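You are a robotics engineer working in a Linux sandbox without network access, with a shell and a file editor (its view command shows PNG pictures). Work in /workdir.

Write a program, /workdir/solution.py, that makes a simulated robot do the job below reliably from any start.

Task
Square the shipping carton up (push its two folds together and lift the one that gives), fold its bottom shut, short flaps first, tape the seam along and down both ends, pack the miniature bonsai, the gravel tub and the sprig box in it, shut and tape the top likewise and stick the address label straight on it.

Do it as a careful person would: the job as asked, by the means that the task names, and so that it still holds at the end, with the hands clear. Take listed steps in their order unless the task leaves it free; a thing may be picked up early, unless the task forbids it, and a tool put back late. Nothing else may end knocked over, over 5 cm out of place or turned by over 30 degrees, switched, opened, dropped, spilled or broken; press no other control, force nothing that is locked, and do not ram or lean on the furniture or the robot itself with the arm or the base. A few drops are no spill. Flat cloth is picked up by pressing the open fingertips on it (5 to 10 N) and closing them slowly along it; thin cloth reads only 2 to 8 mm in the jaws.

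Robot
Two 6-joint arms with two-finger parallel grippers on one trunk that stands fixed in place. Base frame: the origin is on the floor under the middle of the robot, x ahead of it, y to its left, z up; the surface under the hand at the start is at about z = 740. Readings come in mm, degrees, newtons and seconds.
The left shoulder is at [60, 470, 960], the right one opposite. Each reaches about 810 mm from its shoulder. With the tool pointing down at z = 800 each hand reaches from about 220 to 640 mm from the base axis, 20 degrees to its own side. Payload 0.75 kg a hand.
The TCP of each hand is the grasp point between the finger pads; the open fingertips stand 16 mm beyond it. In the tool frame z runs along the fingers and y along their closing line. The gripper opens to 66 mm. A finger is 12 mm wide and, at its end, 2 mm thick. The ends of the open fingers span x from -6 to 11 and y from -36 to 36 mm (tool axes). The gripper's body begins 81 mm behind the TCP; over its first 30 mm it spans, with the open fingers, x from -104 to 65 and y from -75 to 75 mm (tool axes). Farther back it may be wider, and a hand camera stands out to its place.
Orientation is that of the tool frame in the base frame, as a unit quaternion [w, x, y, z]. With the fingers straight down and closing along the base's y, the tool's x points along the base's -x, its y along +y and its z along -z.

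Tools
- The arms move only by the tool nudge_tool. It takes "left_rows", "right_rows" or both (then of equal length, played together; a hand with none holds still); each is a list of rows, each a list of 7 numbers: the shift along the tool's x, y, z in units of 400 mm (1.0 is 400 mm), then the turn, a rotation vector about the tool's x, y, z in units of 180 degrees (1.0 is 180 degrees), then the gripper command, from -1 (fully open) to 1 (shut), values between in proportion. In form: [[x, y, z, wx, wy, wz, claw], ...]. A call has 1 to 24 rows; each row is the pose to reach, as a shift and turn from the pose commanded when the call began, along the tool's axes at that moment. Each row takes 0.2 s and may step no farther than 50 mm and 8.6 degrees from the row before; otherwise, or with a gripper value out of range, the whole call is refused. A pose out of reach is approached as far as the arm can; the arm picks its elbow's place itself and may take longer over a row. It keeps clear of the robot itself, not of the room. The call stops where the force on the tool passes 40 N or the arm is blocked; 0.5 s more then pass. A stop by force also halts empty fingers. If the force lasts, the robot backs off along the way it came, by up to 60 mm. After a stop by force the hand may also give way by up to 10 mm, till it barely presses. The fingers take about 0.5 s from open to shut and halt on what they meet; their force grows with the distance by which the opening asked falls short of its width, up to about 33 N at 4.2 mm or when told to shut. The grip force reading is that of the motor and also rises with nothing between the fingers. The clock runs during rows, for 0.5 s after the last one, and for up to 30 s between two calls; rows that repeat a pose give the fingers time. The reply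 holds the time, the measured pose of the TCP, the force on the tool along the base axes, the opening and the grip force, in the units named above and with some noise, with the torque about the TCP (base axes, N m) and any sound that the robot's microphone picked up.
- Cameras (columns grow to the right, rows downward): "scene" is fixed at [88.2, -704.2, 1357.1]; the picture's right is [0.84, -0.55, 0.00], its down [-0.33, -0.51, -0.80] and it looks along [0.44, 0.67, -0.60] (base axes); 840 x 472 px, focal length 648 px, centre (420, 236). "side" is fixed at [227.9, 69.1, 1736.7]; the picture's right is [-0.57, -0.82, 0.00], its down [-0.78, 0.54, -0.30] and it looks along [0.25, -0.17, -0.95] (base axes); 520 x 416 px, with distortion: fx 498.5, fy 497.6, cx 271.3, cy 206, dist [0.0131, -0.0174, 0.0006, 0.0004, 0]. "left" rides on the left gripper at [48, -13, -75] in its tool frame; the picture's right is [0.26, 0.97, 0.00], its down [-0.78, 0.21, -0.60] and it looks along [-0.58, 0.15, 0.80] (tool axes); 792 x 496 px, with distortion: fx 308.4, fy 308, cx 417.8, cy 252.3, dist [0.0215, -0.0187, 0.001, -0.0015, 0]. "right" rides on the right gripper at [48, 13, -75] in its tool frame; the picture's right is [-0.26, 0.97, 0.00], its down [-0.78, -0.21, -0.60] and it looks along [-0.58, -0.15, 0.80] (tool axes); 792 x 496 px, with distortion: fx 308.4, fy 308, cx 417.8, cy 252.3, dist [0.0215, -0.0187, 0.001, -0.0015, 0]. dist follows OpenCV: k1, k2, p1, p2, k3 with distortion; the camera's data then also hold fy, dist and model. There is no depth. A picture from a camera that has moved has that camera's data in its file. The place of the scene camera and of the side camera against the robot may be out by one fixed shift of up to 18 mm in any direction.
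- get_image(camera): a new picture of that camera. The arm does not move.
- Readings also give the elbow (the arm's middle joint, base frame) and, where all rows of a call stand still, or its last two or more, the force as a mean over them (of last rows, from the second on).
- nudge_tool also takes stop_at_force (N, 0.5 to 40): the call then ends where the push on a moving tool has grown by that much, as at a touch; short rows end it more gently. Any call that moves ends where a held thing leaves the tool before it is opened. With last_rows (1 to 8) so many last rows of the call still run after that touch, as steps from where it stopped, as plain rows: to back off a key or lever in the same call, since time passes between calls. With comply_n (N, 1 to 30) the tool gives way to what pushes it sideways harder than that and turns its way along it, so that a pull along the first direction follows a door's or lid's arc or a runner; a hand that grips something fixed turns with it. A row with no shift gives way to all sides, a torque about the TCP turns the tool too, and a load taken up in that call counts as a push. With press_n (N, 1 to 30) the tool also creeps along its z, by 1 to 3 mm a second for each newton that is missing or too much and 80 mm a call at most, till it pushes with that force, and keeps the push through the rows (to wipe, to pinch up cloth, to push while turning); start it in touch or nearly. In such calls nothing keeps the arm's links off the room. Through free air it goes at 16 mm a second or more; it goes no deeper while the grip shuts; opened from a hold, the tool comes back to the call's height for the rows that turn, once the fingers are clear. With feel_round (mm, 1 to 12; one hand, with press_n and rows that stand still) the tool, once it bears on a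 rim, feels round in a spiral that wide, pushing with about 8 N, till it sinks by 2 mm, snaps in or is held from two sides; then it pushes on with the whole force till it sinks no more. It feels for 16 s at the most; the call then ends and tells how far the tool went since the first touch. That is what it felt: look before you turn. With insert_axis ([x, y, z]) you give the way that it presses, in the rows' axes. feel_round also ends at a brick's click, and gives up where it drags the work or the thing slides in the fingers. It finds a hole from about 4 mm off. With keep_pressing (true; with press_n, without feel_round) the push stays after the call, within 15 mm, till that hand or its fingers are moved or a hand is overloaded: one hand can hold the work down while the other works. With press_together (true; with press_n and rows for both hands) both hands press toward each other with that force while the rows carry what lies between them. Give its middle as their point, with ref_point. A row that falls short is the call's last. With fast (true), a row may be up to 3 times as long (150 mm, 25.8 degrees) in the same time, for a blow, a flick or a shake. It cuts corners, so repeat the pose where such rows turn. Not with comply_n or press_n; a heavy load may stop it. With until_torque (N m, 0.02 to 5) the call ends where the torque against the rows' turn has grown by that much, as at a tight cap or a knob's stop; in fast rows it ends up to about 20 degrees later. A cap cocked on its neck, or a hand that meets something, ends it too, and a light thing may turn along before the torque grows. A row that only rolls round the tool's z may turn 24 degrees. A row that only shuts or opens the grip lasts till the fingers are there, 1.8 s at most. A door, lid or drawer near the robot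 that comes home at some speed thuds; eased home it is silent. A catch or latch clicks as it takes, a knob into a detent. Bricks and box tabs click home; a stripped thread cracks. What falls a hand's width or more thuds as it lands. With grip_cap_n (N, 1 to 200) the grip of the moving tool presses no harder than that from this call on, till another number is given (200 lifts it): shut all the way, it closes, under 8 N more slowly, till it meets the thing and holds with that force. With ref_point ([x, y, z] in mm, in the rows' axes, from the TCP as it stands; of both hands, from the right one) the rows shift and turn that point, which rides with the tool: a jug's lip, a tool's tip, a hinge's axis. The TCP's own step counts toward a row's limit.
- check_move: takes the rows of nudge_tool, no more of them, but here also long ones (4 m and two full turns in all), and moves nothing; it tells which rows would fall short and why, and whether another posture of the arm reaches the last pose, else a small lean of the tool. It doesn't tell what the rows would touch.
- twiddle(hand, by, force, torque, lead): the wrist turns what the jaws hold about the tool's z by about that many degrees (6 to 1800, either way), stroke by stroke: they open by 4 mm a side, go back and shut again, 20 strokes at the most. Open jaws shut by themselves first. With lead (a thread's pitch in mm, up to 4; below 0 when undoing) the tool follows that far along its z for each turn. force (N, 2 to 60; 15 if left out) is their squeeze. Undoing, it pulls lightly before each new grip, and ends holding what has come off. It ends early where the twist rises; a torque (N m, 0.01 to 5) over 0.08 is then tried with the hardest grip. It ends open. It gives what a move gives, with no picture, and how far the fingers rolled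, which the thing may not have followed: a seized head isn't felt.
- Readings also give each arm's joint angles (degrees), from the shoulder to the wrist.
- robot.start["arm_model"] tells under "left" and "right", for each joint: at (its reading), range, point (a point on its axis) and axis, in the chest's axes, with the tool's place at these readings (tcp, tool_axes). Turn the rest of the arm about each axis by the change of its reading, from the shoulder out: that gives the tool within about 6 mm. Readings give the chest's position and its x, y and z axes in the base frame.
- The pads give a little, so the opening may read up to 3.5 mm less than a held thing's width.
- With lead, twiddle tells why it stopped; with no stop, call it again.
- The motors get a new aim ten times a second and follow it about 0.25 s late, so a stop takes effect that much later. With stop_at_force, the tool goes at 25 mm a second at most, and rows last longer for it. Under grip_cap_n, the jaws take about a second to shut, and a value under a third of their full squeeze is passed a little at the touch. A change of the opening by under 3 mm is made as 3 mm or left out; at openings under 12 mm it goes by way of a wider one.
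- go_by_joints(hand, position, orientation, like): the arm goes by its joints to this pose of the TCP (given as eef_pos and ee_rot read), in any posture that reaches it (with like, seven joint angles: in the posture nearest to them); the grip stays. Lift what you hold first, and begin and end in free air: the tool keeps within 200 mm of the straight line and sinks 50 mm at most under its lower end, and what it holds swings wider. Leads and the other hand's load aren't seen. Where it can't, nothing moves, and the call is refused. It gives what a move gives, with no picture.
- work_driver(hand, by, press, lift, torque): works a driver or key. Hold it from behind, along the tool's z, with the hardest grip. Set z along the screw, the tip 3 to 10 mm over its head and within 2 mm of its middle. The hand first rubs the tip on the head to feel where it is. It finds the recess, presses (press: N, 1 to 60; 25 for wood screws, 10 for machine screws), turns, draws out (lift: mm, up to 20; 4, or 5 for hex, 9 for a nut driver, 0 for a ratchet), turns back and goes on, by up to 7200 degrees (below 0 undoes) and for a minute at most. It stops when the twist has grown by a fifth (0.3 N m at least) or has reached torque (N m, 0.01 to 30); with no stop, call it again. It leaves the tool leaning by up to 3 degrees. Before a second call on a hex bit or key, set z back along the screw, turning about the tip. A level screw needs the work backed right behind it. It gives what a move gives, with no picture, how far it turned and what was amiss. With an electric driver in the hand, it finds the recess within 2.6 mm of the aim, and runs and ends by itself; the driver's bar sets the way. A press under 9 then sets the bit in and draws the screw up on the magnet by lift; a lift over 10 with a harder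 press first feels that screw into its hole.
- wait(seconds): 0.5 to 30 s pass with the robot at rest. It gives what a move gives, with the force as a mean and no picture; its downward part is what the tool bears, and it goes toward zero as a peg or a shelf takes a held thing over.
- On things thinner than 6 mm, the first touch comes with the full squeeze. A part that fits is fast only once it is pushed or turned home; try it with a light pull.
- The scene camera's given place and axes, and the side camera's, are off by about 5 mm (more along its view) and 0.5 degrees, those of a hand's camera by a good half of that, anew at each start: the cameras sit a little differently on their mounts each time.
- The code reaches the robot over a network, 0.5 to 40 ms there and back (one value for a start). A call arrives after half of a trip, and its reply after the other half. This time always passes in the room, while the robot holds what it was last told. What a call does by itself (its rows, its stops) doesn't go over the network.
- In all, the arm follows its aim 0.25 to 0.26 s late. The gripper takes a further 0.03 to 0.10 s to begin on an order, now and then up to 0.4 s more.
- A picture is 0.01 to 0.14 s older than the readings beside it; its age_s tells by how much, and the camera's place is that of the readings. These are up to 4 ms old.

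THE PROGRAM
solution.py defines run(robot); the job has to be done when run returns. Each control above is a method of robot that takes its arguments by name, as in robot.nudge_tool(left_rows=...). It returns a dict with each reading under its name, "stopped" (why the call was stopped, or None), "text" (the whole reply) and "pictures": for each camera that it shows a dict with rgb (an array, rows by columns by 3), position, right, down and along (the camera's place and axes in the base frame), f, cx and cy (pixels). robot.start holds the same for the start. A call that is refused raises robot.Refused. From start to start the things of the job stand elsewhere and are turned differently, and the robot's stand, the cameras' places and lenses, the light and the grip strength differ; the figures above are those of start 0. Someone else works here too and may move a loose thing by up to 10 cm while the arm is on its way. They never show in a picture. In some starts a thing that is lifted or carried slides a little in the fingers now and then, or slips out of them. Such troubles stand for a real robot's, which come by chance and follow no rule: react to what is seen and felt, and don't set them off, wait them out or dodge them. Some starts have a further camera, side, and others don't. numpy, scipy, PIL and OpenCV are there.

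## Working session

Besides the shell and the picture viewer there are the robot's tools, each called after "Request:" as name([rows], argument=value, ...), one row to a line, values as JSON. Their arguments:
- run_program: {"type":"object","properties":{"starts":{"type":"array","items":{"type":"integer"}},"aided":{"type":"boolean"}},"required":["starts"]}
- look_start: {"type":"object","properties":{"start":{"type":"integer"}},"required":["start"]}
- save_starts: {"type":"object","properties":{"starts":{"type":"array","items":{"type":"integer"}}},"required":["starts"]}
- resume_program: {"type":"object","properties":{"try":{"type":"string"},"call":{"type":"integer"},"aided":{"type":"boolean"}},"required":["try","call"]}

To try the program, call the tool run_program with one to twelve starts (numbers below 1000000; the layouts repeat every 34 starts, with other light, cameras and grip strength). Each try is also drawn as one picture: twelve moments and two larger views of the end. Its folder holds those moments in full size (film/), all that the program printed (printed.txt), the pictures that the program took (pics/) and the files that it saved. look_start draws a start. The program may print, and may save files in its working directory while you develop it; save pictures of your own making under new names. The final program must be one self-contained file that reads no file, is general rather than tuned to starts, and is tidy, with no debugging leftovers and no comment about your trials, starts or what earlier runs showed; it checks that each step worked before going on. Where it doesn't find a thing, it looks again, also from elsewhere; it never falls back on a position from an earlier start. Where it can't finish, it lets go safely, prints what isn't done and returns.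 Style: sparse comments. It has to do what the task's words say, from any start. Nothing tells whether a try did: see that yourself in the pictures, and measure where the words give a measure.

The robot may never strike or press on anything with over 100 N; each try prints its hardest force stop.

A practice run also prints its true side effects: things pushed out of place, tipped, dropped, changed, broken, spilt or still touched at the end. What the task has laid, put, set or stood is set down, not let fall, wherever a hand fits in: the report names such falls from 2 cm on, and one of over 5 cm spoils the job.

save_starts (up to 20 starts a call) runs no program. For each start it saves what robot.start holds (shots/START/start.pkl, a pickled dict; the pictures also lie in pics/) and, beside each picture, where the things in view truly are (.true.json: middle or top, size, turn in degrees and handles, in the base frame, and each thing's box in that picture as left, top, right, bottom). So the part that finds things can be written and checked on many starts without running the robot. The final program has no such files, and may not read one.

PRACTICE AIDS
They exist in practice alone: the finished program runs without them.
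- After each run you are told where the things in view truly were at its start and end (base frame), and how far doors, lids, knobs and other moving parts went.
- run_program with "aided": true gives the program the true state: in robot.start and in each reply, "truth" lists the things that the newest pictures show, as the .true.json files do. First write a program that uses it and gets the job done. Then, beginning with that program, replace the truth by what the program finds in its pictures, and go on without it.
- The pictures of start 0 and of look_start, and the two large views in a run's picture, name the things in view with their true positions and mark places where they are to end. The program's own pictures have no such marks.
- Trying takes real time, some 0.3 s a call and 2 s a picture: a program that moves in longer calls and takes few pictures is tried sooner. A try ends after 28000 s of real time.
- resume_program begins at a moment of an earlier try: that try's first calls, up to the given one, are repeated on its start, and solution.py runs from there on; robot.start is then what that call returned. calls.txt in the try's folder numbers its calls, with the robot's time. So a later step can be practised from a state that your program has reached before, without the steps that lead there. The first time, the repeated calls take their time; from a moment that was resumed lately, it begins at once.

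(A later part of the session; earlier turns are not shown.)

```bash
cd /workdir && cat src/c_see.py; ls -la runs/132_start233 runs/132_start233/pics | head -60; cat runs/132_start233/printed.txt | tail; tail -5 runs/132_start233/calls.txt
```

```text
#: Seeing
def camera_axes(picture):
    u,_,v=np.linalg.svd(np.array([picture['right'],picture['down'],picture['along']],float).T)
    return u@v
def ramp(x,low,high): return np.clip((x-low)/(high-low),0,1)
def colour_is(kind,colours):
    """How well balanced colours (log red/green, log green/blue, log brightness) suit a kind of surface."""
    a,b,light=np.moveaxis(colours,-1,0)
    if kind=='table': return ramp(-a,.12,.22)*ramp(-np.abs(b),-.3,-.2)
    if kind=='solid': return 1-colour_is('table',colours)
    if kind=='card': return ramp(a+b,.16,.3)*ramp(a,-.02,.06)*ramp(b-.4*a,-.1,0)
    if kind=='red': return ramp(a,.4,.6)*ramp(-np.abs(b),-.45,-.33)
    if kind=='green': return ramp(-a,.15,.3)*ramp(b,.22,.4)
    if kind=='purple': return np.maximum(ramp(a,0,.12)*ramp(-b,.12,.28),ramp(np.minimum(a,-b),.01,.04)*ramp(light,.05,.2)*ramp(-a,-.35,-.25))
    if kind=='white': return ramp(-np.hypot(a,b),-.24,-.14)*ramp(light,-.1,.15)
    return ramp(-np.hypot(a,b),-.26,-.16)*ramp(-light,.35,.6)

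class View:
    """A picture with balanced colours, the true place of its camera and the arms as they stood."""
    def __init__(self,rig,name,picture):
        self.name=name; self.screens=(); self.given=(np.array(picture['position'],float),camera_axes(picture))
        self.focal=np.array([picture['f'],picture.get('fy',picture['f'])]); self.centre=np.array([picture['cx'],picture['cy']])-.5
        self.dist=np.array(picture.get('dist',[0]*5),float); self.rgb=cv2.GaussianBlur(picture['rgb'].astype(np.float32),(0,0),.7)
        balls=[arm_balls(arm.hand,arm.q,arm.opening) for arm in rig.arms.values()]
        self.balls=np.vstack([np.c_[centres[0],radii] for centres,radii in balls])
        if name=='scene': self.place(rig.scene_error)
        else:
            arm=rig[name]; self.lens=arm.lens; R=self.given[1]@arm.lens[1].T
            self.angles=arm.refined(arm.angles,self.given[0]-R@arm.lens[0],R); self.place(arm.error)
        self.balls=self.balls[norm(self.balls[:,:3]-self.p,axis=1)>self.balls[:,3]+12]
        self.balance(rig.tints)
    def balance(self,tints):
        """Makes up for clipped channels, and takes out the camera's colour cast and exposure by the look of the table or the card."""
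        logs=np.log(self.rgb+8); self.colours=np.dstack([logs[...,0]-logs[...,1],logs[...,1]-logs[...,2],logs.mean(2)])
        clipped=ramp(self.rgb,243,251); both=clipped[...,:2]*clipped[...,1:]; self.colours[...,0]+=.15*ramp(255-self.rgb.min(2),12,30)*(clipped[...,0]-both[...,1])
        points=patch(320,700,-500,440,TABLE,12)[None]; uv=self.pixels(points); colours=self.sample(self.colours,uv); a,b,light=np.moveaxis(colours,-1,0); lit=self.shows(points)&(light>4)
        teal,card=lit&(a<-.18)&(np.abs(b)<.25),lit&(np.abs(a-.19)<.26)&(np.abs(b-.34)<.2); count,tint=tints.get(self.name,(0,np.zeros(2)))
        for seen,usual,worth in((teal,(-.36,.03),1),(card,(.2,.33),.1)):
            unclipped=colours[seen&(self.sample(self.rgb,uv).max(2)<240)]
            if len(unclipped)>max(40,count/worth,.6*seen.sum()): count,tint=tints[self.name]=len(unclipped)*worth,np.median(unclipped[:,:2],0)-usual
        self.colours[...,:2]-=np.float32(tint)*(1-both); self.colours[...,2]-=np.median(light[teal]) if teal.sum()>30 else 5
    def place(self,error):
        if self.name=='scene': self.p,self.R=self.given[0]+error[:3],spin(error[3:])@self.given[1]
        else:
            p,R=mounted(self.name,error[12:],*fk(self.name,self.angles+error[:6])); self.p,self.R=p+R@(self.lens[0]+error[6:9]),R@spin(error[9:12])@self.lens[1]
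    def pixels(self,points):
        local=(points-self.p)@self.R; x,y=np.moveaxis(np.clip(local[...,:2]/np.maximum(local[...,2:],1),-4,4),-1,0)
        k=self.dist; r2=np.minimum(x*x+y*y,3.2); radial=1+r2*(k[0]+r2*(k[1]+r2*k[4]))
        bent=[x*radial+2*k[2]*x*y+k[3]*(r2+2*x*x),y*radial+k[2]*(r2+2*y*y)+2*k[3]*x*y]
        return np.stack(bent,-1)*self.focal+self.centre
    def shows(self,points):
        """Whether points lie within the picture and not behind an arm or a screen."""
        uv=self.pixels(points); rays=points-self.p; depth=norm(rays,axis=-1,keepdims=True); to_balls=self.balls[:,:3]-self.p; along=rays@to_balls.T/depth
        hidden=((to_balls**2).sum(1)-along**2<self.balls[:,3]**2)&(along>0)&(along<depth+self.balls[:,3])
        shown=(rays@self.R[:,2]>15)&(uv>3).all(-1)&(uv<np.array(self.rgb.shape[1::-1])-4).all(-1)&~hidden.any(-1)
        for planes in self.screens: shown[shown]=entry(self.p,rays[shown],planes)>.97
        return shown
    def over_table(self,points):
        """Whether points surely have the table as their background."""
        rays=points-self.p; x,y,_=(self.p+rays*(TABLE-self.p[2])/np.minimum(rays[:,2:],-1e-6)).T
        return (x>330)&(x<900)&(y>-650)&(y<390)
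    def past(self,carton):
        """This view, for things that the carton may hide."""
        view=copy(self); view.screens=[faces(board) for _,board in carton.parts()] if carton else()
        return view
    def sample(self,image,uv): return cv2.remap(image,uv.astype(np.float32),None,cv2.INTER_LINEAR,borderMode=cv2.BORDER_REPLICATE)
    def votes(self,kind,points):
        """+1 where a grid of points shows that kind of surface, -1 where it shows another, 0 where it is hidden."""
        colours=self.sample(self.colours,self.pixels(points)); known=self.shows(points)*(1 if kind=='dark' else 1-colour_is('dark',colours))
        return (2*colour_is(kind,colours)-1)*known,known

def slab(corner,a,b,c): ring=corner+np.array([a*0,a,a+b,b]); return np.array([ring,ring+c])
def brick(low,high): low=np.array(low,float); return slab(low,*np.diag(high-low))
def drum(x,y,z0,z1,r0,r1=None,n=20):
    angles=np.arange(n)*360/n
    return np.array([np.c_[x+r*cos(angles),y+r*sin(angles),np.full(n,z)] for z,r in((z0,r0),(z1,r1 or r0))])
def bar(x0,x1,y,z,half_width,half_height,radius):
    angles=np.arange(15,360,30); ring=np.c_[cos(angles),sin(angles)]; ring=np.sign(ring)*(np.array([half_width,half_height])-radius)+radius*ring+(y,z)
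    return np.array([np.c_[np.full(12,x),ring] for x in(x0,x1)])
def placed(parts,p,R): return [(kind,prism@R.T+p) for kind,prism in parts]
def faces(prism):
    """Outward normals and offsets of a prism's sides and two caps."""
    ring=prism[0]; cap=cross(ring[1]-ring[0],ring[2]-ring[1]); points=np.vstack([ring,prism[:,0]])
    normals=unit(np.vstack([cross(np.roll(ring,-1,0)-ring,prism[1]-ring),cap,cap]))
    normals*=np.sign(((points-prism.mean((0,1)))*normals).sum(1))[:,None]
    return normals,(normals*points).sum(1)
def entry(eye,rays,planes):
    """Where along each ray a convex body begins; infinite if the ray misses it."""
    slope=rays@planes[0].T+1e-9; t=(planes[1]-planes[0]@eye)/slope
    near,far=np.where(slope<0,t,0).max(1),np.where(slope>0,t,np.inf).min(1)
    return np.where(near<far,near,np.inf)
def corners(parts): return np.vstack([prism.reshape(-1,3) for _,prism in parts])
def outline(view,parts,step):
    """Points on the visible outline of the parts, as weights on their corners, with outward directions and kinds."""
    points=corners(parts); planes=[faces(prism) for _,prism in parts]; rows=[]; first=0
    for number,(kind,prism) in enumerate(parts):
        n=prism.shape[1]; front=planes[number][0]@view.p>planes[number][1]
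        for i in range(n if kind else 0):
            j=(i+1)%n
            for a,b,face in((i,j,n),(n+i,n+j,n+1),(j,n+j,j)):
                if front[i]!=front[face]:
                    count=int(norm(points[first+a]-points[first+b])/step+.5); rows+=[(first+a,first+b,(k+.5)/count,number) for k in range(count)]
        first+=2*n
    a,b,t,owner=np.array(rows).reshape(-1,4).T; a,b,owner=a.astype(int),b.astype(int),owner.astype(int); index=np.arange(len(t))
    weights=np.zeros((len(t),len(points))); weights[index,a]=1-t; weights[index,b]=t
    on=weights@points; rays=on-view.p; along=unit(points[b]-points[a]); out=unit(cross(along,rays))
    out*=np.sign(((on-np.array([prism.mean((0,1)) for _,prism in parts])[owner])*out).sum(1))[:,None]
    margin=out*norm(rays,axis=1,keepdims=True)*4/view.focal[0]; kinds=np.array([kind for kind,_ in parts])[owner]; keep=view.shows(on)&view.shows(on+margin)
    probes=np.vstack([rays+margin*t for t in(.12,.5,1)])
    for (kind,_),body in zip(parts,planes):
        keep&=entry(view.p,probes,body).reshape(3,-1).min(0)>np.where((kinds==kind)|(kinds=='solid'),9,1)
    uv=view.pixels(on); normal=unit((view.pixels(on+along)-uv)[:,::-1]*[1,-1]+1e-9)
    normal*=np.sign(((view.pixels(on+out)-uv)*normal).sum(1))[:,None]
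    return weights[keep],uv[keep],normal[keep],kinds[keep]
def edges(view,parts,reach,step):
    """Where the picture shows the parts' outline, searched up to reach pixels to either side."""
    weights,uv,normal,kinds=outline(view,parts,step)
    if not len(uv): return weights,uv,normal,0
    offsets=np.arange(-reach-4,reach+4.1,.5); line=uv[:,None]+normal[:,None]*offsets[:,None]; colours=view.sample(view.colours,line); rgb=view.sample(view.rgb,line)
    inside=np.zeros(line.shape[:2]); dark=colour_is('dark',colours)*np.isin(kinds,('card','solid'))[:,None]
    for kind in set(kinds): inside[kinds==kind]=colour_is(kind,colours[kinds==kind])
    inside*=1-dark; outside=(1-inside)*(1-dark); slope=norm(rgb[:,9:-7]-rgb[:,7:-9],axis=2)
    gate=np.maximum(inside[:,3:-13],inside[:,:-16])*np.minimum(outside[:,13:-3],outside[:,16:])
    peak=np.pad((slope[:,1:-1]>=slope[:,:-2])&(slope[:,1:-1]>=slope[:,2:]),((0,0),(1,1)))
    score=peak*(gate>.4)*(slope>4)*np.sqrt(slope)*gate/(1+(offsets[8:-8]/reach)**2); k=score.argmax(1); found=score.max(1)>0
    before,at,after=(slope[np.arange(len(k)),np.clip(k+i,0,slope.shape[1]-1)] for i in(-1,0,1))
    shift=offsets[8:-8][k]+.25*(before-after)/np.minimum(before-2*at+after,-1e-6)
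    vague=(dark.max(1)>.5)|(inside[:,-6:].mean(1)>.5)&~view.over_table(weights@corners(parts))
    return weights[found],(uv+normal*shift[:,None])[found],normal[found],(found|~vague).sum()
def solve(errors,x,guess,spread,scale,groups=None):
    """Robust least squares near a guess. Each group of errors may share a small shift of its picture."""
    J=np.stack([(errors(x+step)-errors(x-step))*5 for step in np.eye(len(x))*.1],1); e=errors(x); prior=1/np.asarray(spread,float)**2; start=x-guess
    if groups is not None: J=np.c_[J,groups]; prior=np.r_[prior,[1.5]*groups.shape[1]]; start=np.r_[start,np.zeros(groups.shape[1])]
    step=np.zeros(len(prior))
    for width in scale*np.array([3,2,1.4,1,1,1]):
        weight=.25/(1+((e+J@step)/width)**2)**2; H=J.T@(J*weight[:,None])+np.diag(prior)
        step=-np.linalg.solve(H,J.T@(weight*e)+prior*start)
    return x+step[:len(x)],e+J@step,np.sqrt(np.diag(np.linalg.inv(H)))[:len(x)]
def fit(views,shape,guess,spread,reaches=(24,12,6,4),step=7.):
    """Fits the numbers of a shape to its outline. Returns them, the share of outline confirmed, and their uncertainty."""
    x=guess=np.array(guess,float)
    for reach in reaches:
        seen=[edges(view,shape(x),reach,step) for view in views]; total=sum(s[3] for s in seen)
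        if sum(len(s[1]) for s in seen)<10: return guess,0.,np.array(spread,float)
        def errors(x):
            points=corners(shape(x))
            return np.concatenate([((view.pixels(weights@points)-uv)*normal).sum(1) for view,(weights,uv,normal,_) in zip(views,seen)])
        groups=np.vstack([np.kron(np.eye(len(views))[k],s[2]) for k,s in enumerate(seen)])
        x,left,doubt=solve(errors,x,guess,spread,max(1.5,reach/3),groups)
    close=np.concatenate([np.maximum(2,1.8*view.focal[0]/norm(s[0]@corners(shape(x))-view.p,axis=1)) for view,s in zip(views,seen)])
    return x,(np.abs(left)<close).sum()/total,doubt
def search(views,marks,low,high,heads,cell=5.,taken=()):
    """Best place and heading on the table for marks (kind, points on the thing), with the share of votes for it."""
    size=int(max(np.hypot(*points[:,:2].T).max() for _,points in marks)/cell)+1
    X,Y=np.meshgrid(*(np.arange(a-size*cell,b+(size+1)*cell,cell) for a,b in zip(low,high))); layers=[]
    for kind,points in marks:
        heights=np.round(points[:,2]/6)*6
        for z in set(heights):
            votes,known=np.sum([view.votes(kind,np.dstack([X,Y,X*0+TABLE+z])) for view in views],0)
            layers.append(((votes/(known+.5)).astype(np.float32),points[heights==z]))
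    best=(-np.inf,None); barred=sum(block_gap(thing,np.dstack([X,Y,X*0+TABLE+9])[size:-size,size:-size])<10 for thing in taken)
    for head in heads:
        score=-1e4*barred
        for votes,points in layers:
            kernel=np.zeros((2*size+1,)*2,np.float32); i,j=(np.round(points@rz(head).T/cell).astype(int)+size).T[:2]; np.add.at(kernel,(j,i),1)
            score=score+cv2.matchTemplate(votes,kernel,cv2.TM_CCORR)
        j,i=np.unravel_index(score.argmax(),score.shape); share=score[j,i]/sum(len(points) for _,points in marks)
        if share>best[0]: best=(share,np.array([low[0]+i*cell,low[1]+j*cell,head]))
    return best[::-1]
def patch(x0,x1,y0,y1,z,step=10):
    return np.array([(x,y,z) for x in np.linspace(x0,x1,int((x1-x0)/step)+1) for y in np.linspace(y0,y1,int((y1-y0)/step)+1)],float)

FLAPS=('left','right','front','back')
class Carton:
    """The carton's state. u runs along the seam, v across it and z along the tube; the flaps at +z are the ones worked on."""
    BOARD,FLAP,TOP=3.5,76.3,57.2
    def __init__(self,x,y,head,shear=90.,lying=False,closed_below=False):
        self.x,self.y,self.head,self.shear,self.lying,self.closed_below=x,y,head,shear,lying,closed_below
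        self.left=self.right=self.front=self.back=0.
    def but(self,**changes): other=copy(self); vars(other).update(changes); return other
    def toward(self,goal,t): return self.but(**{key:getattr(self,key)*(1-t)+getattr(goal,key)*t for key in('x','y','head','shear')})
    @property
    def d(self): return level(self.head)
    @property
    def v(self): return level(self.head+90)
    @property
    def mid(self): return np.array([self.x,self.y,TABLE+(self.TOP if self.closed_below else 131.5)])
    def at(self,u,v,z):
        """A point from the standing carton's middle, or from the table under the lying carton's lower wall."""
        return np.array([self.x,self.y,TABLE if self.lying else self.mid[2]])+self.d*u+self.v*v+UP*z
    def wall(self,name):
        """Middle, outward and lengthwise direction, length and hinge height of a wall of the standing carton."""
        slant=level(self.head+self.shear); sign=-1 if name in('left','front') else 1
        if name in('left','right'): middle,out,along,length,hinge=self.d*110,level(self.head+self.shear-90),slant,150,51.8
        else: middle,out,along,length,hinge=slant*75,self.v,self.d,220,55.7
        return self.mid+sign*(middle+out*self.BOARD/2),sign*out,along,length,hinge
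    def flap(self,name,angle,radius,off=0.,along=0.):
        middle,out,way,_,hinge=self.wall(name)
        return middle+UP*hinge+radius*(UP*cos(angle)-out*sin(angle))+off*(out*cos(angle)+UP*sin(angle))+way*along
    def parts(self):
        boards=[]
        for name in FLAPS:
            middle,out,along,length,hinge=self.wall(name); width=length-(7 if length<200 else 5)
            boards.append(slab(middle-along*length/2-out*self.BOARD/2-UP*hinge,along*length,UP*2*hinge,out*self.BOARD))
            for up,angle in((UP,getattr(self,name)),(-UP,90*self.closed_below)):
                way,thick=up*cos(angle)-out*sin(angle),(out*cos(angle)+up*sin(angle))*self.BOARD
                boards.append(slab(middle+up*hinge-along*width/2-thick/2,along*width,way*self.FLAP,thick))
        boards=np.array(boards)
        if self.lying: boards=(boards-self.mid)@spin(self.d*90).T+self.at(75*cos(self.shear),0,self.BOARD+75*sin(self.shear))
        return [('card',board) for board in boards]
    def block(self):
        points=corners(self.parts()); local=(points-points.mean(0))@rz(self.head)
        return block(points.mean(0),self.head,(local.min(0),local.max(0)))
    def marks(self):
        t=np.array(list(product((.08,.36,.64,.92),repeat=2))); boards=[board.mean(0) for _,board in self.but(x=0,y=0,head=0).parts()]
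        return [('card',np.vstack([b[0]+t[:,:1]*(b[1]-b[0])+t[:,1:]*(b[3]-b[0]) for b in boards])-UP*TABLE)]
    def fitted(self,views,reaches,spreads):
        def state(x): return self.but(**dict(zip(spreads,x)))
        x,share,doubt=fit(views,lambda x:state(x).parts(),[getattr(self,key) for key in spreads],list(spreads.values()),reaches)
        return state(x),share,max(doubt[0],doubt[1],2*doubt[2])
    def support(self,views,flap=None):
        """How much more of the outline, and of a short flap's free edge, is found than missed."""
        parts=self.parts(); total=sum(2*len(found)-expected for _,found,_,expected in(edges(view,parts,5,7.) for view in views))
        for view in views*(flap in HANDS):
            tip=np.array([self.flap(flap,getattr(self,flap),self.FLAP,0,along) for along in range(-63,64,7)]); across=unit(cross(tip[-1]-tip[0],tip-view.p))
            light=view.sample(view.colours,view.pixels(tip[:,None]+across[:,None]*np.arange(-5,6)[:,None]))[...,2]
            total+=(view.past(self).shows(tip)*np.sign(np.abs(light[:,3:]-light[:,:-3]).max(1)-.1)).sum()
        return total
    def matched(self,views,loose=(),place=25,shear=3):
        """The state that the views show, the share of its outline confirmed and its uncertainty. Only loose flaps may have moved."""
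        spreads={'x':place,'y':place,'head':place/3,'shear':shear}; state=self.fitted(views,(24,12,6),spreads)[0]
        reluctance=1.5+(max(state.support(views),0)/60 if loose and self.front==self.back==90 else 0)
        for name in loose:
            change=max((change for change in range(-110,111,5) if -35<getattr(self,name)+change<96),key=lambda change:state.but(**{name:getattr(self,name)+change}).support(views,name)-abs(change)**.5*reluctance)
            state=state.but(**{name:getattr(self,name)+change})
        state,share,doubt=state.fitted(views,(8,5,4),{**spreads,**dict.fromkeys(FLAPS*(not self.lying),2)})
        return state.but(**{name:getattr(self,name) for name in FLAPS if name not in loose}),share,doubt
    def settled(self): return self.but(**dict.fromkeys(FLAPS,90)) if self.front+self.back>140 else self
    def sought(self,views,reach):
        middle=np.array([self.x,self.y]); (x,y,head),_=search(views,self.marks(),middle-reach,middle+reach,self.head+np.arange(-45,46,5),8)
        return self.but(x=x,y=y,head=head)
runs/132_start233:
total 1436
drwxr-xr-x   4 agent agent    4096 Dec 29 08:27 .
drwxr-xr-x 284 agent agent   12288 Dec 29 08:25 ..
-rw-r--r--   1 agent agent    1157 Jan  1  1970 calls.txt
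drwxr-xr-x   2 agent agent    4096 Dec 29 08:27 film
-rw-r--r--   1 agent agent 1314697 Jan  1  1970 film.png
-rw-r--r--   1 agent agent       0 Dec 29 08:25 out.txt
drwxr-xr-x   2 agent agent    4096 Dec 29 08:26 pics
-rw-r--r--   1 agent agent       0 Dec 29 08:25 printed.txt
-rw-r--r--   1 agent agent  123367 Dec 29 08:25 solution.py

runs/132_start233/pics:
total 14772
drwxr-xr-x 2 agent agent   4096 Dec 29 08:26 .
drwxr-xr-x 4 agent agent   4096 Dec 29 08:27 ..
-rw-r--r-- 1 agent agent    274 Jan  1  1970 000_left.json
-rw-r--r-- 1 agent agent 520537 Jan  1  1970 000_left.png
-rw-r--r-- 1 agent agent    275 Jan  1  1970 000_right.json
-rw-r--r-- 1 agent agent 517734 Jan  1  1970 000_right.png
-rw-r--r-- 1 agent agent    195 Jan  1  1970 000_scene.json
-rw-r--r-- 1 agent agent 581179 Jan  1  1970 000_scene.png
-rw-r--r-- 1 agent agent    273 Jan  1  1970 000_side.json
-rw-r--r-- 1 agent agent 354322 Jan  1  1970 000_side.png
-rw-r--r-- 1 agent agent    194 Jan  1  1970 001_scene.json
-rw-r--r-- 1 agent agent 581545 Jan  1  1970 001_scene.png
-rw-r--r-- 1 agent agent    274 Jan  1  1970 002_left.json
-rw-r--r-- 1 agent agent 523231 Jan  1  1970 002_left.png
-rw-r--r-- 1 agent agent    275 Jan  1  1970 003_right.json
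-rw-r--r-- 1 agent agent 518439 Jan  1  1970 003_right.png
-rw-r--r-- 1 agent agent    195 Jan  1  1970 009_scene.json
-rw-r--r-- 1 agent agent 581333 Jan  1  1970 009_scene.png
-rw-r--r-- 1 agent agent    275 Jan  1  1970 011_right.json
-rw-r--r-- 1 agent agent 525694 Jan  1  1970 011_right.png
-rw-r--r-- 1 agent agent    276 Jan  1  1970 015_left.json
-rw-r--r-- 1 agent agent 539526 Jan  1  1970 015_left.png
-rw-r--r-- 1 agent agent    277 Jan  1  1970 018_left.json
-rw-r--r-- 1 agent agent 508622 Jan  1  1970 018_left.png
-rw-r--r-- 1 agent agent    273 Jan  1  1970 020_left.json
-rw-r--r-- 1 agent agent 497604 Jan  1  1970 020_left.png
-rw-r--r-- 1 agent agent    274 Jan  1  1970 022_left.json
-rw-r--r-- 1 agent agent 538112 Jan  1  1970 022_left.png
-rw-r--r-- 1 agent agent    277 Jan  1  1970 026_left.json
-rw-r--r-- 1 agent agent 503994 Jan  1  1970 026_left.png
-rw-r--r-- 1 agent agent    275 Jan  1  1970 029_left.json
-rw-r--r-- 1 agent agent 505780 Jan  1  1970 029_left.png
-rw-r--r-- 1 agent agent    279 Jan  1  1970 031_left.json
-rw-r--r-- 1 agent agent 516869 Jan  1  1970 031_left.png
-rw-r--r-- 1 agent agent    279 Jan  1  1970 034_left.json
-rw-r--r-- 1 agent agent 524128 Jan  1  1970 034_left.png
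-rw-r--r-- 1 agent agent    273 Jan  1  1970 039_right.json
-rw-r--r-- 1 agent agent 524824 Jan  1  1970 039_right.png
-rw-r--r-- 1 agent agent    278 Jan  1  1970 043_right.json
-rw-r--r-- 1 agent agent 491832 Jan  1  1970 043_right.png
-rw-r--r-- 1 agent agent    277 Jan  1  1970 045_right.json
-rw-r--r-- 1 agent agent 510047 Jan  1  1970 045_right.png
-rw-r--r-- 1 agent agent    275 Jan  1  1970 048_right.json
-rw-r--r-- 1 agent agent 499189 Jan  1  1970 048_right.png
-rw-r--r-- 1 agent agent    279 Jan  1  1970 050_right.json
-rw-r--r-- 1 agent agent 506142 Jan  1  1970 050_right.png
53 84.8 s get_image
54 86.2 s nudge_tool
55 86.3 s get_image
56 87.7 s nudge_tool
57 87.7 s get_image
```

```bash
cd /workdir && cat src/h_square.py; ./out 132_start232 '' 220
```

```text
#: Squaring the carton up
def low_tip(R): return R[:,2]*TIP-np.sign(R[2,1])*R[:,1]*35
def pry_pose(carton,hand,style,inward=0.,up=0.):
    """The lower fingertip before the ledge of the lower flap (left) or before the fold that gives (right)."""
    turn,roll=style
    if hand=='right': R=orient(carton.head+163+turn,31,roll); return carton.at(274-inward,-112,up)-low_tip(R),R
    R=orient(carton.head+45+turn,33,roll)
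    return carton.at(0,inward-142,up)-low_tip(R)-R[:,0]*6*np.sign(R[:,0]@carton.v),R
def backstop_pose(carton,style,back=0.):
    """The shut left hand at the fold that stays on the table."""
    turn,roll=style
    return by_tip(carton.at(-110-back,-turn,-1),orient(carton.head+turn,41,roll))
def fold_pose(carton,shear,back=0.):
    """The open right hand behind the fold that gives."""
    return carton.at(121+150*cos(shear)+back,0,max(22.3,3.5+150*sin(shear))),orient(carton.head+180,80+24*ramp(shear,45,75),180)
def shear_pose(carton,hand,style,back=0.,askew=0.):
    """A hand pinching a long flap of the standing carton near the end on its side."""
    turn,roll=style
    if hand=='right': p,R=carton.flap('front',0,62,0,72),orient(carton.head+180,55+turn,roll)
    else: p,R=carton.flap('back',0,64,0,-62),frame(orient(carton.head,53+turn)[:,2]-carton.v*askew,carton.v)@rz(roll)
    return p-R[:,2]*back,R
def raising(carton,goal,style,t,back=0.):
    """The left hand's pose while it stands the lying carton up at the goal."""
    upright=carton.but(lying=False).toward(goal.but(shear=carton.shear),t); p,R=shear_pose(upright,'left',style,back,.22*(1-t)); M=spin(upright.d*90*(1-t))
    lying=carton.at(75*cos(carton.shear),0,carton.BOARD+75*sin(carton.shear)); mid=lying+(goal.mid-lying)*t
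    mid[2]=TABLE+132*sin(90*t)+(lying[2]-TABLE)*cos(90*t)+min(30*t,8)
    return mid+M@(p-upright.mid),M@R
PINCHES=list(product((0,-12,12),(0,180)))
PRY_MOVES=[Move('left',lambda carton,style:[pry_pose(carton,'left',style,*at) for at in((0,60),(0,0),(20,0))],list(product((0,-8),(90,-90))),66),
 Move('right',lambda carton,style:[pry_pose(carton,'right',style,*at) for at in((0,60),(0,0),(45,58))],list(product((0,15,30),(90,-90))),66)]
PUSH_MOVES=[Move('left',lambda carton,style:[above(backstop_pose(carton,style,12),70),backstop_pose(carton,style,12),backstop_pose(carton,style)],list(product((0,15,25),(90,-90)))),
 Move('right',lambda carton,_:[above(fold_pose(carton,5,16),70),*(fold_pose(carton,shear) for shear in(5,50,98))],gap=66)]
def raise_move(goal): return Move('left',lambda carton,style:[raising(carton.but(shear=max(carton.shear,45)),goal,style,*at) for at in((0,55),(0,0),(.33,0),(.66,0),(1,0))],[*PINCHES,(-22,0),(-22,180)],46)
def shear_move(hand): return Move(hand,lambda carton,style:[shear_pose(carton,hand,style,65),*(shear_pose(carton.but(shear=shear),hand,style) for shear in(carton.shear,148))],PINCHES,44)
def bench(rig,like,moves): return station(rig,moves,like,range(360,451,15),range(-30,91,15),range(-100,-69,5))
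def shear_bench(rig): return bench(rig,Carton(385,15,-85,48),[Sweep(*({'shear':shear} for shear in(70,95,120,140))),*map(shear_move,HANDS),*(Move(m.hand,lambda carton,style,m=m:m.path(carton.but(shear=90),style),m.styles,m.gap) for m in FLAP_MOVES)])
def bring_flat(rig):
    """Pushes the flat carton to where both hands can open it."""
    moves=[*PRY_MOVES,*PUSH_MOVES,raise_move(shear_bench(rig))]; lower=0
    for _ in range(6):
        goal=rig.carton
        for may_drag in(False,True):
            with suppress(Trouble): goal=station(rig,moves,rig.carton,range(420,556,15),range(-200,-19,15),range(-105,-69,5),partial(first_push,rig,may_drag))
            if can_make(rig,moves,goal,0): break
        if goal is rig.carton: break
        if not shove(rig,*first_push(rig,may_drag,goal),lower): lower=min(lower+2.5,5)
    if not can_make(rig,moves,least=-12): raise Trouble('there is no room to open the carton')
def pry(rig,entry):
    """Pins the lower layer and lifts the free fold, so that the walls keep enough of an angle to be pushed open. Returns the entry height for another try."""
    carton,*styles=approach(rig,*PRY_MOVES); floor={hand:0. for hand in HANDS}
    def at(hand,inward,up): return pry_pose(carton,hand,styles[hand=='right'],inward,up+floor[hand])
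    def height(hand): p,R=rig[hand].pose; return (p+low_tip(R))[2]-TABLE-floor[hand]
    rig.move_both({h:at(h,0,12) for h in HANDS},25); rig.settle(*HANDS); rig.move_both({h:at(h,0,-7) for h in HANDS},5)
    floor={h:height(h) for h in HANDS}; DBG('floor',floor,MISS())
    rig.move('left',*at('left',0,entry),step=5); rig.settle('left',tolerance=.7); rig.move('left',*at('left',19,entry),step=4); DBG('in',MISS('left'))
    for up in(3,-2):
        if height('left')<8.5 or up>0: rig.move('left',*at('left',20,up),step=3); DBG('pin',height('left'))
    pinned=height('left'); between=1.8<pinned<6.5
    if between:
        for up in(-2,0,1.5):
            rig.move('right',*at('right',0,up)); start=rig['right'].pose[0]; rig.move('right',*at('right',10,up),step=4); DBG('slide',up,rig['right'].pose[0]-start)
            if norm(rig['right'].pose[0]-start)>4.5: break
        rig.move('right',*at('right',24,up),step=4); DBG('under',MISS('right'))
        rig.play({'right':[at('right',24+.8*min(a,12)+142*(1-cos(a)),138*sin(a)) for a in np.arange(1.5,24.1,1.5)]}); DBG_LOOK('lifted'); rig.wait(12)
        rig.move('right',*at('right',38,25),step=6)
    rig.move('left',*at('left',20,pinned+3.5),step=5); rig.move('left',*at('left',-5,pinned+6.5),step=9)
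    rig.move('right',*at('right',2,17),step=8); rig.move_both({h:at(h,0,60) for h in HANDS})
    expect(rig,carton.but(shear=2+2*between)); track(rig,('right',),shear=5)
    return entry if between else entry+2*np.sign(4-pinned)
def push_folds(rig):
    """Pushes the two folds together and follows the one that rises."""
    carton,style,_=approach(rig,*PUSH_MOVES); left,right=rig['left'],rig['right']
    rig.move_both({'left':above(backstop_pose(carton,style,12),13),'right':fold_pose(carton,5,16)},30); rig.settle(*HANDS,tolerance=1.5)
    rig.move('left',*above(backstop_pose(carton,style,12),-4),step=5); floor=min(left.miss[2]-5.5,5); DBG('floor',floor,left.force)
    rig.move_both({'left':above(backstop_pose(carton,style),floor),'right':fold_pose(carton,5)},6); shear=5
    for goal,force in((7,3.5),(10,6),(15,7.5),(25,7.5),(45,5.5),(70,4),(98,4)):
        right.exert(-carton.d*force); left.exert(carton.d*min(force,6))
        rig.play({'left':[left.aim],'right':[fold_pose(carton,a) for a in np.linspace(shear,goal,(goal-shear)//3+3)[1:]]}); shear=goal; DBG_LOOK(goal)
        if norm(right.miss)>35: break
    else: rig.wait(5)
    left.exert(); right.exert()
    rig.play({'left':[left.aim],'right':[fold_pose(carton,a,(shear-a)*.3) for a in np.arange(shear,min(39,shear-6),-5)]})
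    rig.withdraw(left=UP*120-carton.d*20,right=UP*90+carton.d*40)
    expect(rig,carton.but(shear=shear/2)); track(rig,shear=20)
def open_tube(rig):
    entry=6
    for attempt in range(6):
        if rig.carton.shear>36: return
        if rig.carton.shear<25:
            bring_flat(rig)
            if rig.carton.shear<3.8 or attempt: entry=pry(rig,entry)
            if not can_make(rig,PUSH_MOVES): bring_flat(rig)
        if rig.carton.shear>3.5: push_folds(rig)
    if rig.carton.shear<=36: raise Trouble('the carton did not open')
def stand_up(rig):
    """Stands the tube on its top flaps."""
    if not rig.carton.lying: return
    open_tube(rig); goal=shear_bench(rig); rest(rig,'right'); carton,style=approach(rig,raise_move(goal))
    rig.move('left',*raising(carton,goal,style,0,42)); rig.settle('left'); rig.move('left',*raising(carton,goal,style,0),step=15); pinch(rig,['left'])
    rig.play({'left':[raising(carton,goal,style,t) for t in np.linspace(0,1,16)[1:]]}); rig.shift('left',-UP*8,step=4); rig.grip(['left'],44)
    expect(rig,goal.but(shear=carton.shear)); rig.move('left',*shear_pose(rig.carton,'left',style,65),step=20); rig['left'].held=None; track(rig,shear=6)
def square(rig):
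    """Shears the tube past square, as far as its creases need to come back to a right angle."""
    stand_up(rig); beyond=50.; goal=shear_bench(rig); within_reach(rig,map(shear_move,HANDS),shear_bench)
    for _ in range(5):
        if abs(rig.carton.shear-90)<3.5: return
        carton,*styles=approach(rig,*map(shear_move,HANDS)); way=np.sign(90-carton.shear)
        def poses(state,back=0.): return {h:shear_pose(state,h,style,back) for h,style in zip(HANDS,styles)}
        def sweep(start,end): rig.play({h:[poses(start.toward(end,t))[h] for t in np.linspace(0,1,int(abs(end.shear-start.shear)/5)+2)[1:]] for h in HANDS})
        rig.move_both(poses(carton,40)); rig.settle(*HANDS); rig.move_both(poses(carton),15); pinch(rig,HANDS); far,upright=goal.but(shear=90+way*beyond),goal.but(shear=90)
        sweep(carton,far); DBG_LOOK('sheared'); rig.wait(3); sweep(far,upright); rig.settle(*HANDS,tolerance=2,tries=2); rig.grip(HANDS,44); rig.move_both(poses(upright,65),20)
        for hand in HANDS: rig[hand].held=None
        expect(rig,upright); short=way*(90-track(rig,shear=10).shear); beyond=min(beyond+1.5*short,66) if short>0 else 42
    if abs(rig.carton.shear-90)>6: raise Trouble('the carton is not square')
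# runs/132_start232
== 0 find the things #0
49 share 96 <400,-230,-92.5 s2.0L 0,0,0,0> |T 397,-230 y-93 t0 lw2
57 leaflet=801,-321,-85 tape gun=532,-646,-10.6 label=590,34,-100 sprig box=313,8.9,-18.1 gravel tub=351,168,0 bonsai=424,-22,0 1,252
== 1 make room for the carton #57
61 take sprig box 315,10.4,-19 |T 312,10,757 y-19 t0 0,0,24,0
63 miss l:2.8,0.5,5
68 opening 49
74 parked sprig box 310,290,7.4 105
78 take gravel tub 351,168,0 |T 349,168,771 y180 t0 320,0,45,0
80 miss l:1.9,-1.9,0.6
83 opening 50
89 parked gravel tub 440,290,21 20
96 take bonsai 375,20,0 |T 373,19,783 y120 t0 300,0,28,0
98 miss l:-0.2,-0.7,1.1
99 opening 53
105 parked bonsai 550,290,35 20
== 2 open the carton #105
105 station <385,15,-85.0 s48.0 0,0,0,0> 68 54,10,10,10,10,10,10,10,10
105 station <480,-155,-95.0 s2.0L 0,0,0,0> 17.2 5.9,6.3,10,8,10
110 track 3 <400,-230,-92.4 s2.0L 0,0,0,0> 98 0.7 |T 397,-230 y-93 t0 lw2
110 shove right 90,70,-2.5 False,95,0 <473,-235,-95.0 s2.0L 0,0,0,0>
120 track 3 <469,-228,-91.5 s1.9L 0,0,0,0> 99 0.8 |T 466,-228 y-92 t0 lw2
120 station <480,-155,-95.0 s1.9L 0,0,0,0> 17.2 5.9,6.3,10,8,10
124 track 3 <469,-227,-91.5 s1.9L 0,0,0,0> 99 0.6 |T 466,-228 y-92 t0 
124 shove right 180,73,-3.5 False,80,0 <478,-155,-95.0 s1.9L 0,0,0,0>
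130 track 3 <478,-157,-95.2 s1.9L 0,0,0,0> 98 0.6 |T 474,-158 y-96 t0 
130 station <478,-157,-95.2 s1.9L 0,0,0,0> 19.8 5.9,10,8,10,6.1
140 track 3 <478,-157,-95.1 s2.2L 0,0,0,0> 98 0.4 |T 474,-158 y-96 t0 lw2
145 floor left=0 right=-2 l:0.2,-1.6,7.1 r:-0.9,0.2,5
151 in l:-1.9,-1.7,3.3
152 pin 6.7
153 pin 3.5
155 slide -2 2.7,2.9,0.4
157 slide 0 0.8,3.6,0
159 slide 1.5 1.2,9,0.4
160 under r:-1.9,-1.9,0.8
162 lifted l:3.5,-2,6.6 r:1.1,-5.9,-2.7 |T 483,-151 y-96 t1 kb-1 fb-1 lw20 rb2
171 track 3 <488,-145,-95.9 s6.1L 0,0,0,0> 96 0.5 |T 484,-145 y-96 t0 kb-1 lw6 rb1
177 track 3 <486,-145,-96.2 s6.4L 0,0,0,0> 94 0.6 |T 484,-145 y-96 t0 kb-1 lw6 rb1
180 floor 0.8 -6.8,6.7,8.8
183 7 l:3.1,1.1,1.9 r:0.4,-1.3,-1.1 |T 484,-146 y-96 t0 kb-1 lw6 rb1
185 10 l:1.8,0.3,2.3 r:-1.4,-2.5,-2 |T 483,-147 y-96 t0 kb-1 lw9 rb1
187 15 l:2,0.3,1.5 r:0.5,-3,-0.6 |T 483,-147 y-96 t0 kb-1 lw14 rb1
189 25 l:2.8,0.4,1.8 r:1.2,-3.4,0.2 |T 484,-146 y-96 t0 kb-1 lw24 rb1
191 45 l:2.6,0.3,1.7 r:1.7,-3.8,3.5 |T 484,-147 y-96 t0 kb-1 lw45 rb1
193 70 l:4.3,1.2,1.5 r:3.5,-1.5,8.6 |T 485,-146 y-96 t0 kb-1 lw70 rb1
195 98 l:5.6,2.4,1.8 r:4.5,-6.9,7.3 |T 487,-152 y-95 t1 kb-1 lw99 rb1
201 track 3 <490,-148,-96.3 s49.2L 0,0,0,0> 85 0.8 |T 487,-149 y-97 t0 kb-1 fb1 lw49 rb1
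== 3 stand it up #201
201 station <385,15,-85.0 s48.0 0,0,0,0> 68 54,10,10,10,10,10,10,10,10
209 track 3 <490,-147,-96.2 s48.9L 0,0,0,0> 91 0.8 |T 487,-149 y-97 t0 kb-1 fb1 lw49 rb1
214 pinch 2.5
221 track 3 <282,44,-36.7 s51.1 0,0,0,0> 14.1 3.3 |T 391,38 y-147 t1 kb-13 ft1 lt1 lw52
223 track 4 <299,27,-38.9 s65.4 0,0,0,0> 9.1 1.7 |T 391,38 y-147 t1 kb-13 lt1 lw52 rb2
225 track 5 <308,50,-52.6 s49.5 0,0,0,0> 5.6 2.1 |T 391,38 y-147 t1 kb-13 lt1 lw52 rb2
227 track 6 <310,-1,-39.9 s60.2 0,0,0,0> 5.5 2.2 |T 391,38 y-147 t1 kb-13 ft1 lt1 lw52 rb2
229 track 7 <322,-13,-42.3 s59.9 0,0,0,0> 8.5 1.1 |T 391,38 y-147 t1 kb-13 lt1 lw52 rb2
Trouble in the step "stand it up": the carton does not look as it should
stand_up:1147 track:659
252 review <309,136,-59.1 s4.4L 0,0,0,0> 46 |T 392,38 y-147 t1 kb-13 lw52
Trouble in the step "stand it up": the carton is not in a state that is known
recover:1529 review:669
273 review <297,57,-56.3 s52.3L 0,0,0,0> 33 |T 393,38 y-147 t1 kb-13 lw52
Trouble in the step "stand it up": the carton is not in a state that is known
recover:1529 review:669
294 review <310,137,-58.9 s3.3L 0,0,0,0> 44 |T 393,38 y-147 t1 kb-13 lw52
Trouble in the step "stand it up": the carton is not in a state that is known
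recover:1529 review:669
315 review <310,135,-58.9 s4.3L 0,0,0,0> 45 |T 393,38 y-147 t1 kb-13 lw52
Trouble in the step "stand it up": the carton is not in a state that is known
recover:1529 review:669
336 review <310,137,-58.9 s3.4L 0,0,0,0> 46 |T 393,38 y-147 t0 kb-13 lw52
Trouble in the step "stand it up": the carton is not in a state that is known
recover:1529 review:669
Not done: stand it up, square it, fold the bottom flaps, tape the bottom, put the tape gun back, turn the carton over, spread the top flaps, pack the sprig box, pack the gravel tub, pack the bonsai, fold the top flaps, t
end 344 540.7
```

```bash
cd /workdir && python3 tmp/c.py 132_start232 209 222 left; python3 tmp/v.py 132_start232 205 230; ls runs/132_start232/film; cat tmp/c.py
```

```text
209 img right
210 nudge 1 [341.7, -135.9, 865.8] [-2.4, 4.7, 2.2] 46.5  
211 nudge 1 [343.0, -135.2, 866.0] [-0.1, 0.6, 1.3] 46.5  
212 nudge 1 [342.9, -134.2, 864.3] [1.6, -4.2, -2.0] 46.5  
213 nudge 3 [373.7, -160.1, 854.9] [-2.1, 5.6, 2.1] 46.5  
214 nudge 4 [373.3, -161.9, 856.7] [1.0, 0.6, 1.1] 2.5  
215 nudge 15 [428.1, 14.0, 1047.9] [-2.0, -6.0, 27.0] 7.8  
216 nudge 2 [427.8, 13.9, 1047.6] [-3.1, -4.5, 31.1] 7.8  
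217 nudge 4 [444.3, 40.2, 991.6] [-0.8, 0.4, -0.1] 44.0  
218 nudge 4 [438.7, 77.5, 1040.8] [4.0, -3.1, 0.0] 44.0  
219 img scene
220 img left
221 img right
222 nudge 21 [375.5, 30.1, 1068.6] [-4.8, 7.1, -3.3] 66.0  
207s 208l 209r 219s 220l 221r 223l 225r 227l 229r
00_0s.png
01_23s.png
02_79s.png
03_125s.png
04_159s.png
05_216s.png
06_263s.png
07_293s.png
08_340s.png
09_401s.png
10_487s.png
11_541s.png
import sys,pickle,glob,numpy as np
np.set_printoptions(suppress=True,linewidth=170,precision=1)
run,a,b,h=sys.argv[1],int(sys.argv[2]),int(sys.argv[3]),sys.argv[4]; names=sys.argv[5:]
d=glob.glob('runs/'+run+'*')[0]; L=pickle.load(open(d+'/log.pkl','rb')); S=pickle.load(open(d+'/state.pkl','rb')); off=S[min(S)][0]
for k in range(a,b+1):
    n,kw,r=L[k-off]
    T=[(t['name'][-9:],t.get('centre'),t.get('yaw'),t.get('tilt')) for t in r.get('truth',[]) if any(t['name'].endswith(x) for x in names)]
    if n=='get_image': print(k,'img',kw['camera'],*T); continue
    if n=='nudge_tool' and h+'_rows' not in kw: continue
    print(k,n[:5],len(kw.get(h+'_rows',[])),r[h+'_eef_pos'],r[h+'_force'],r[h+'_opening'],(r.get('stopped') or '')[:60],r.get('heard') or '',*T)
```

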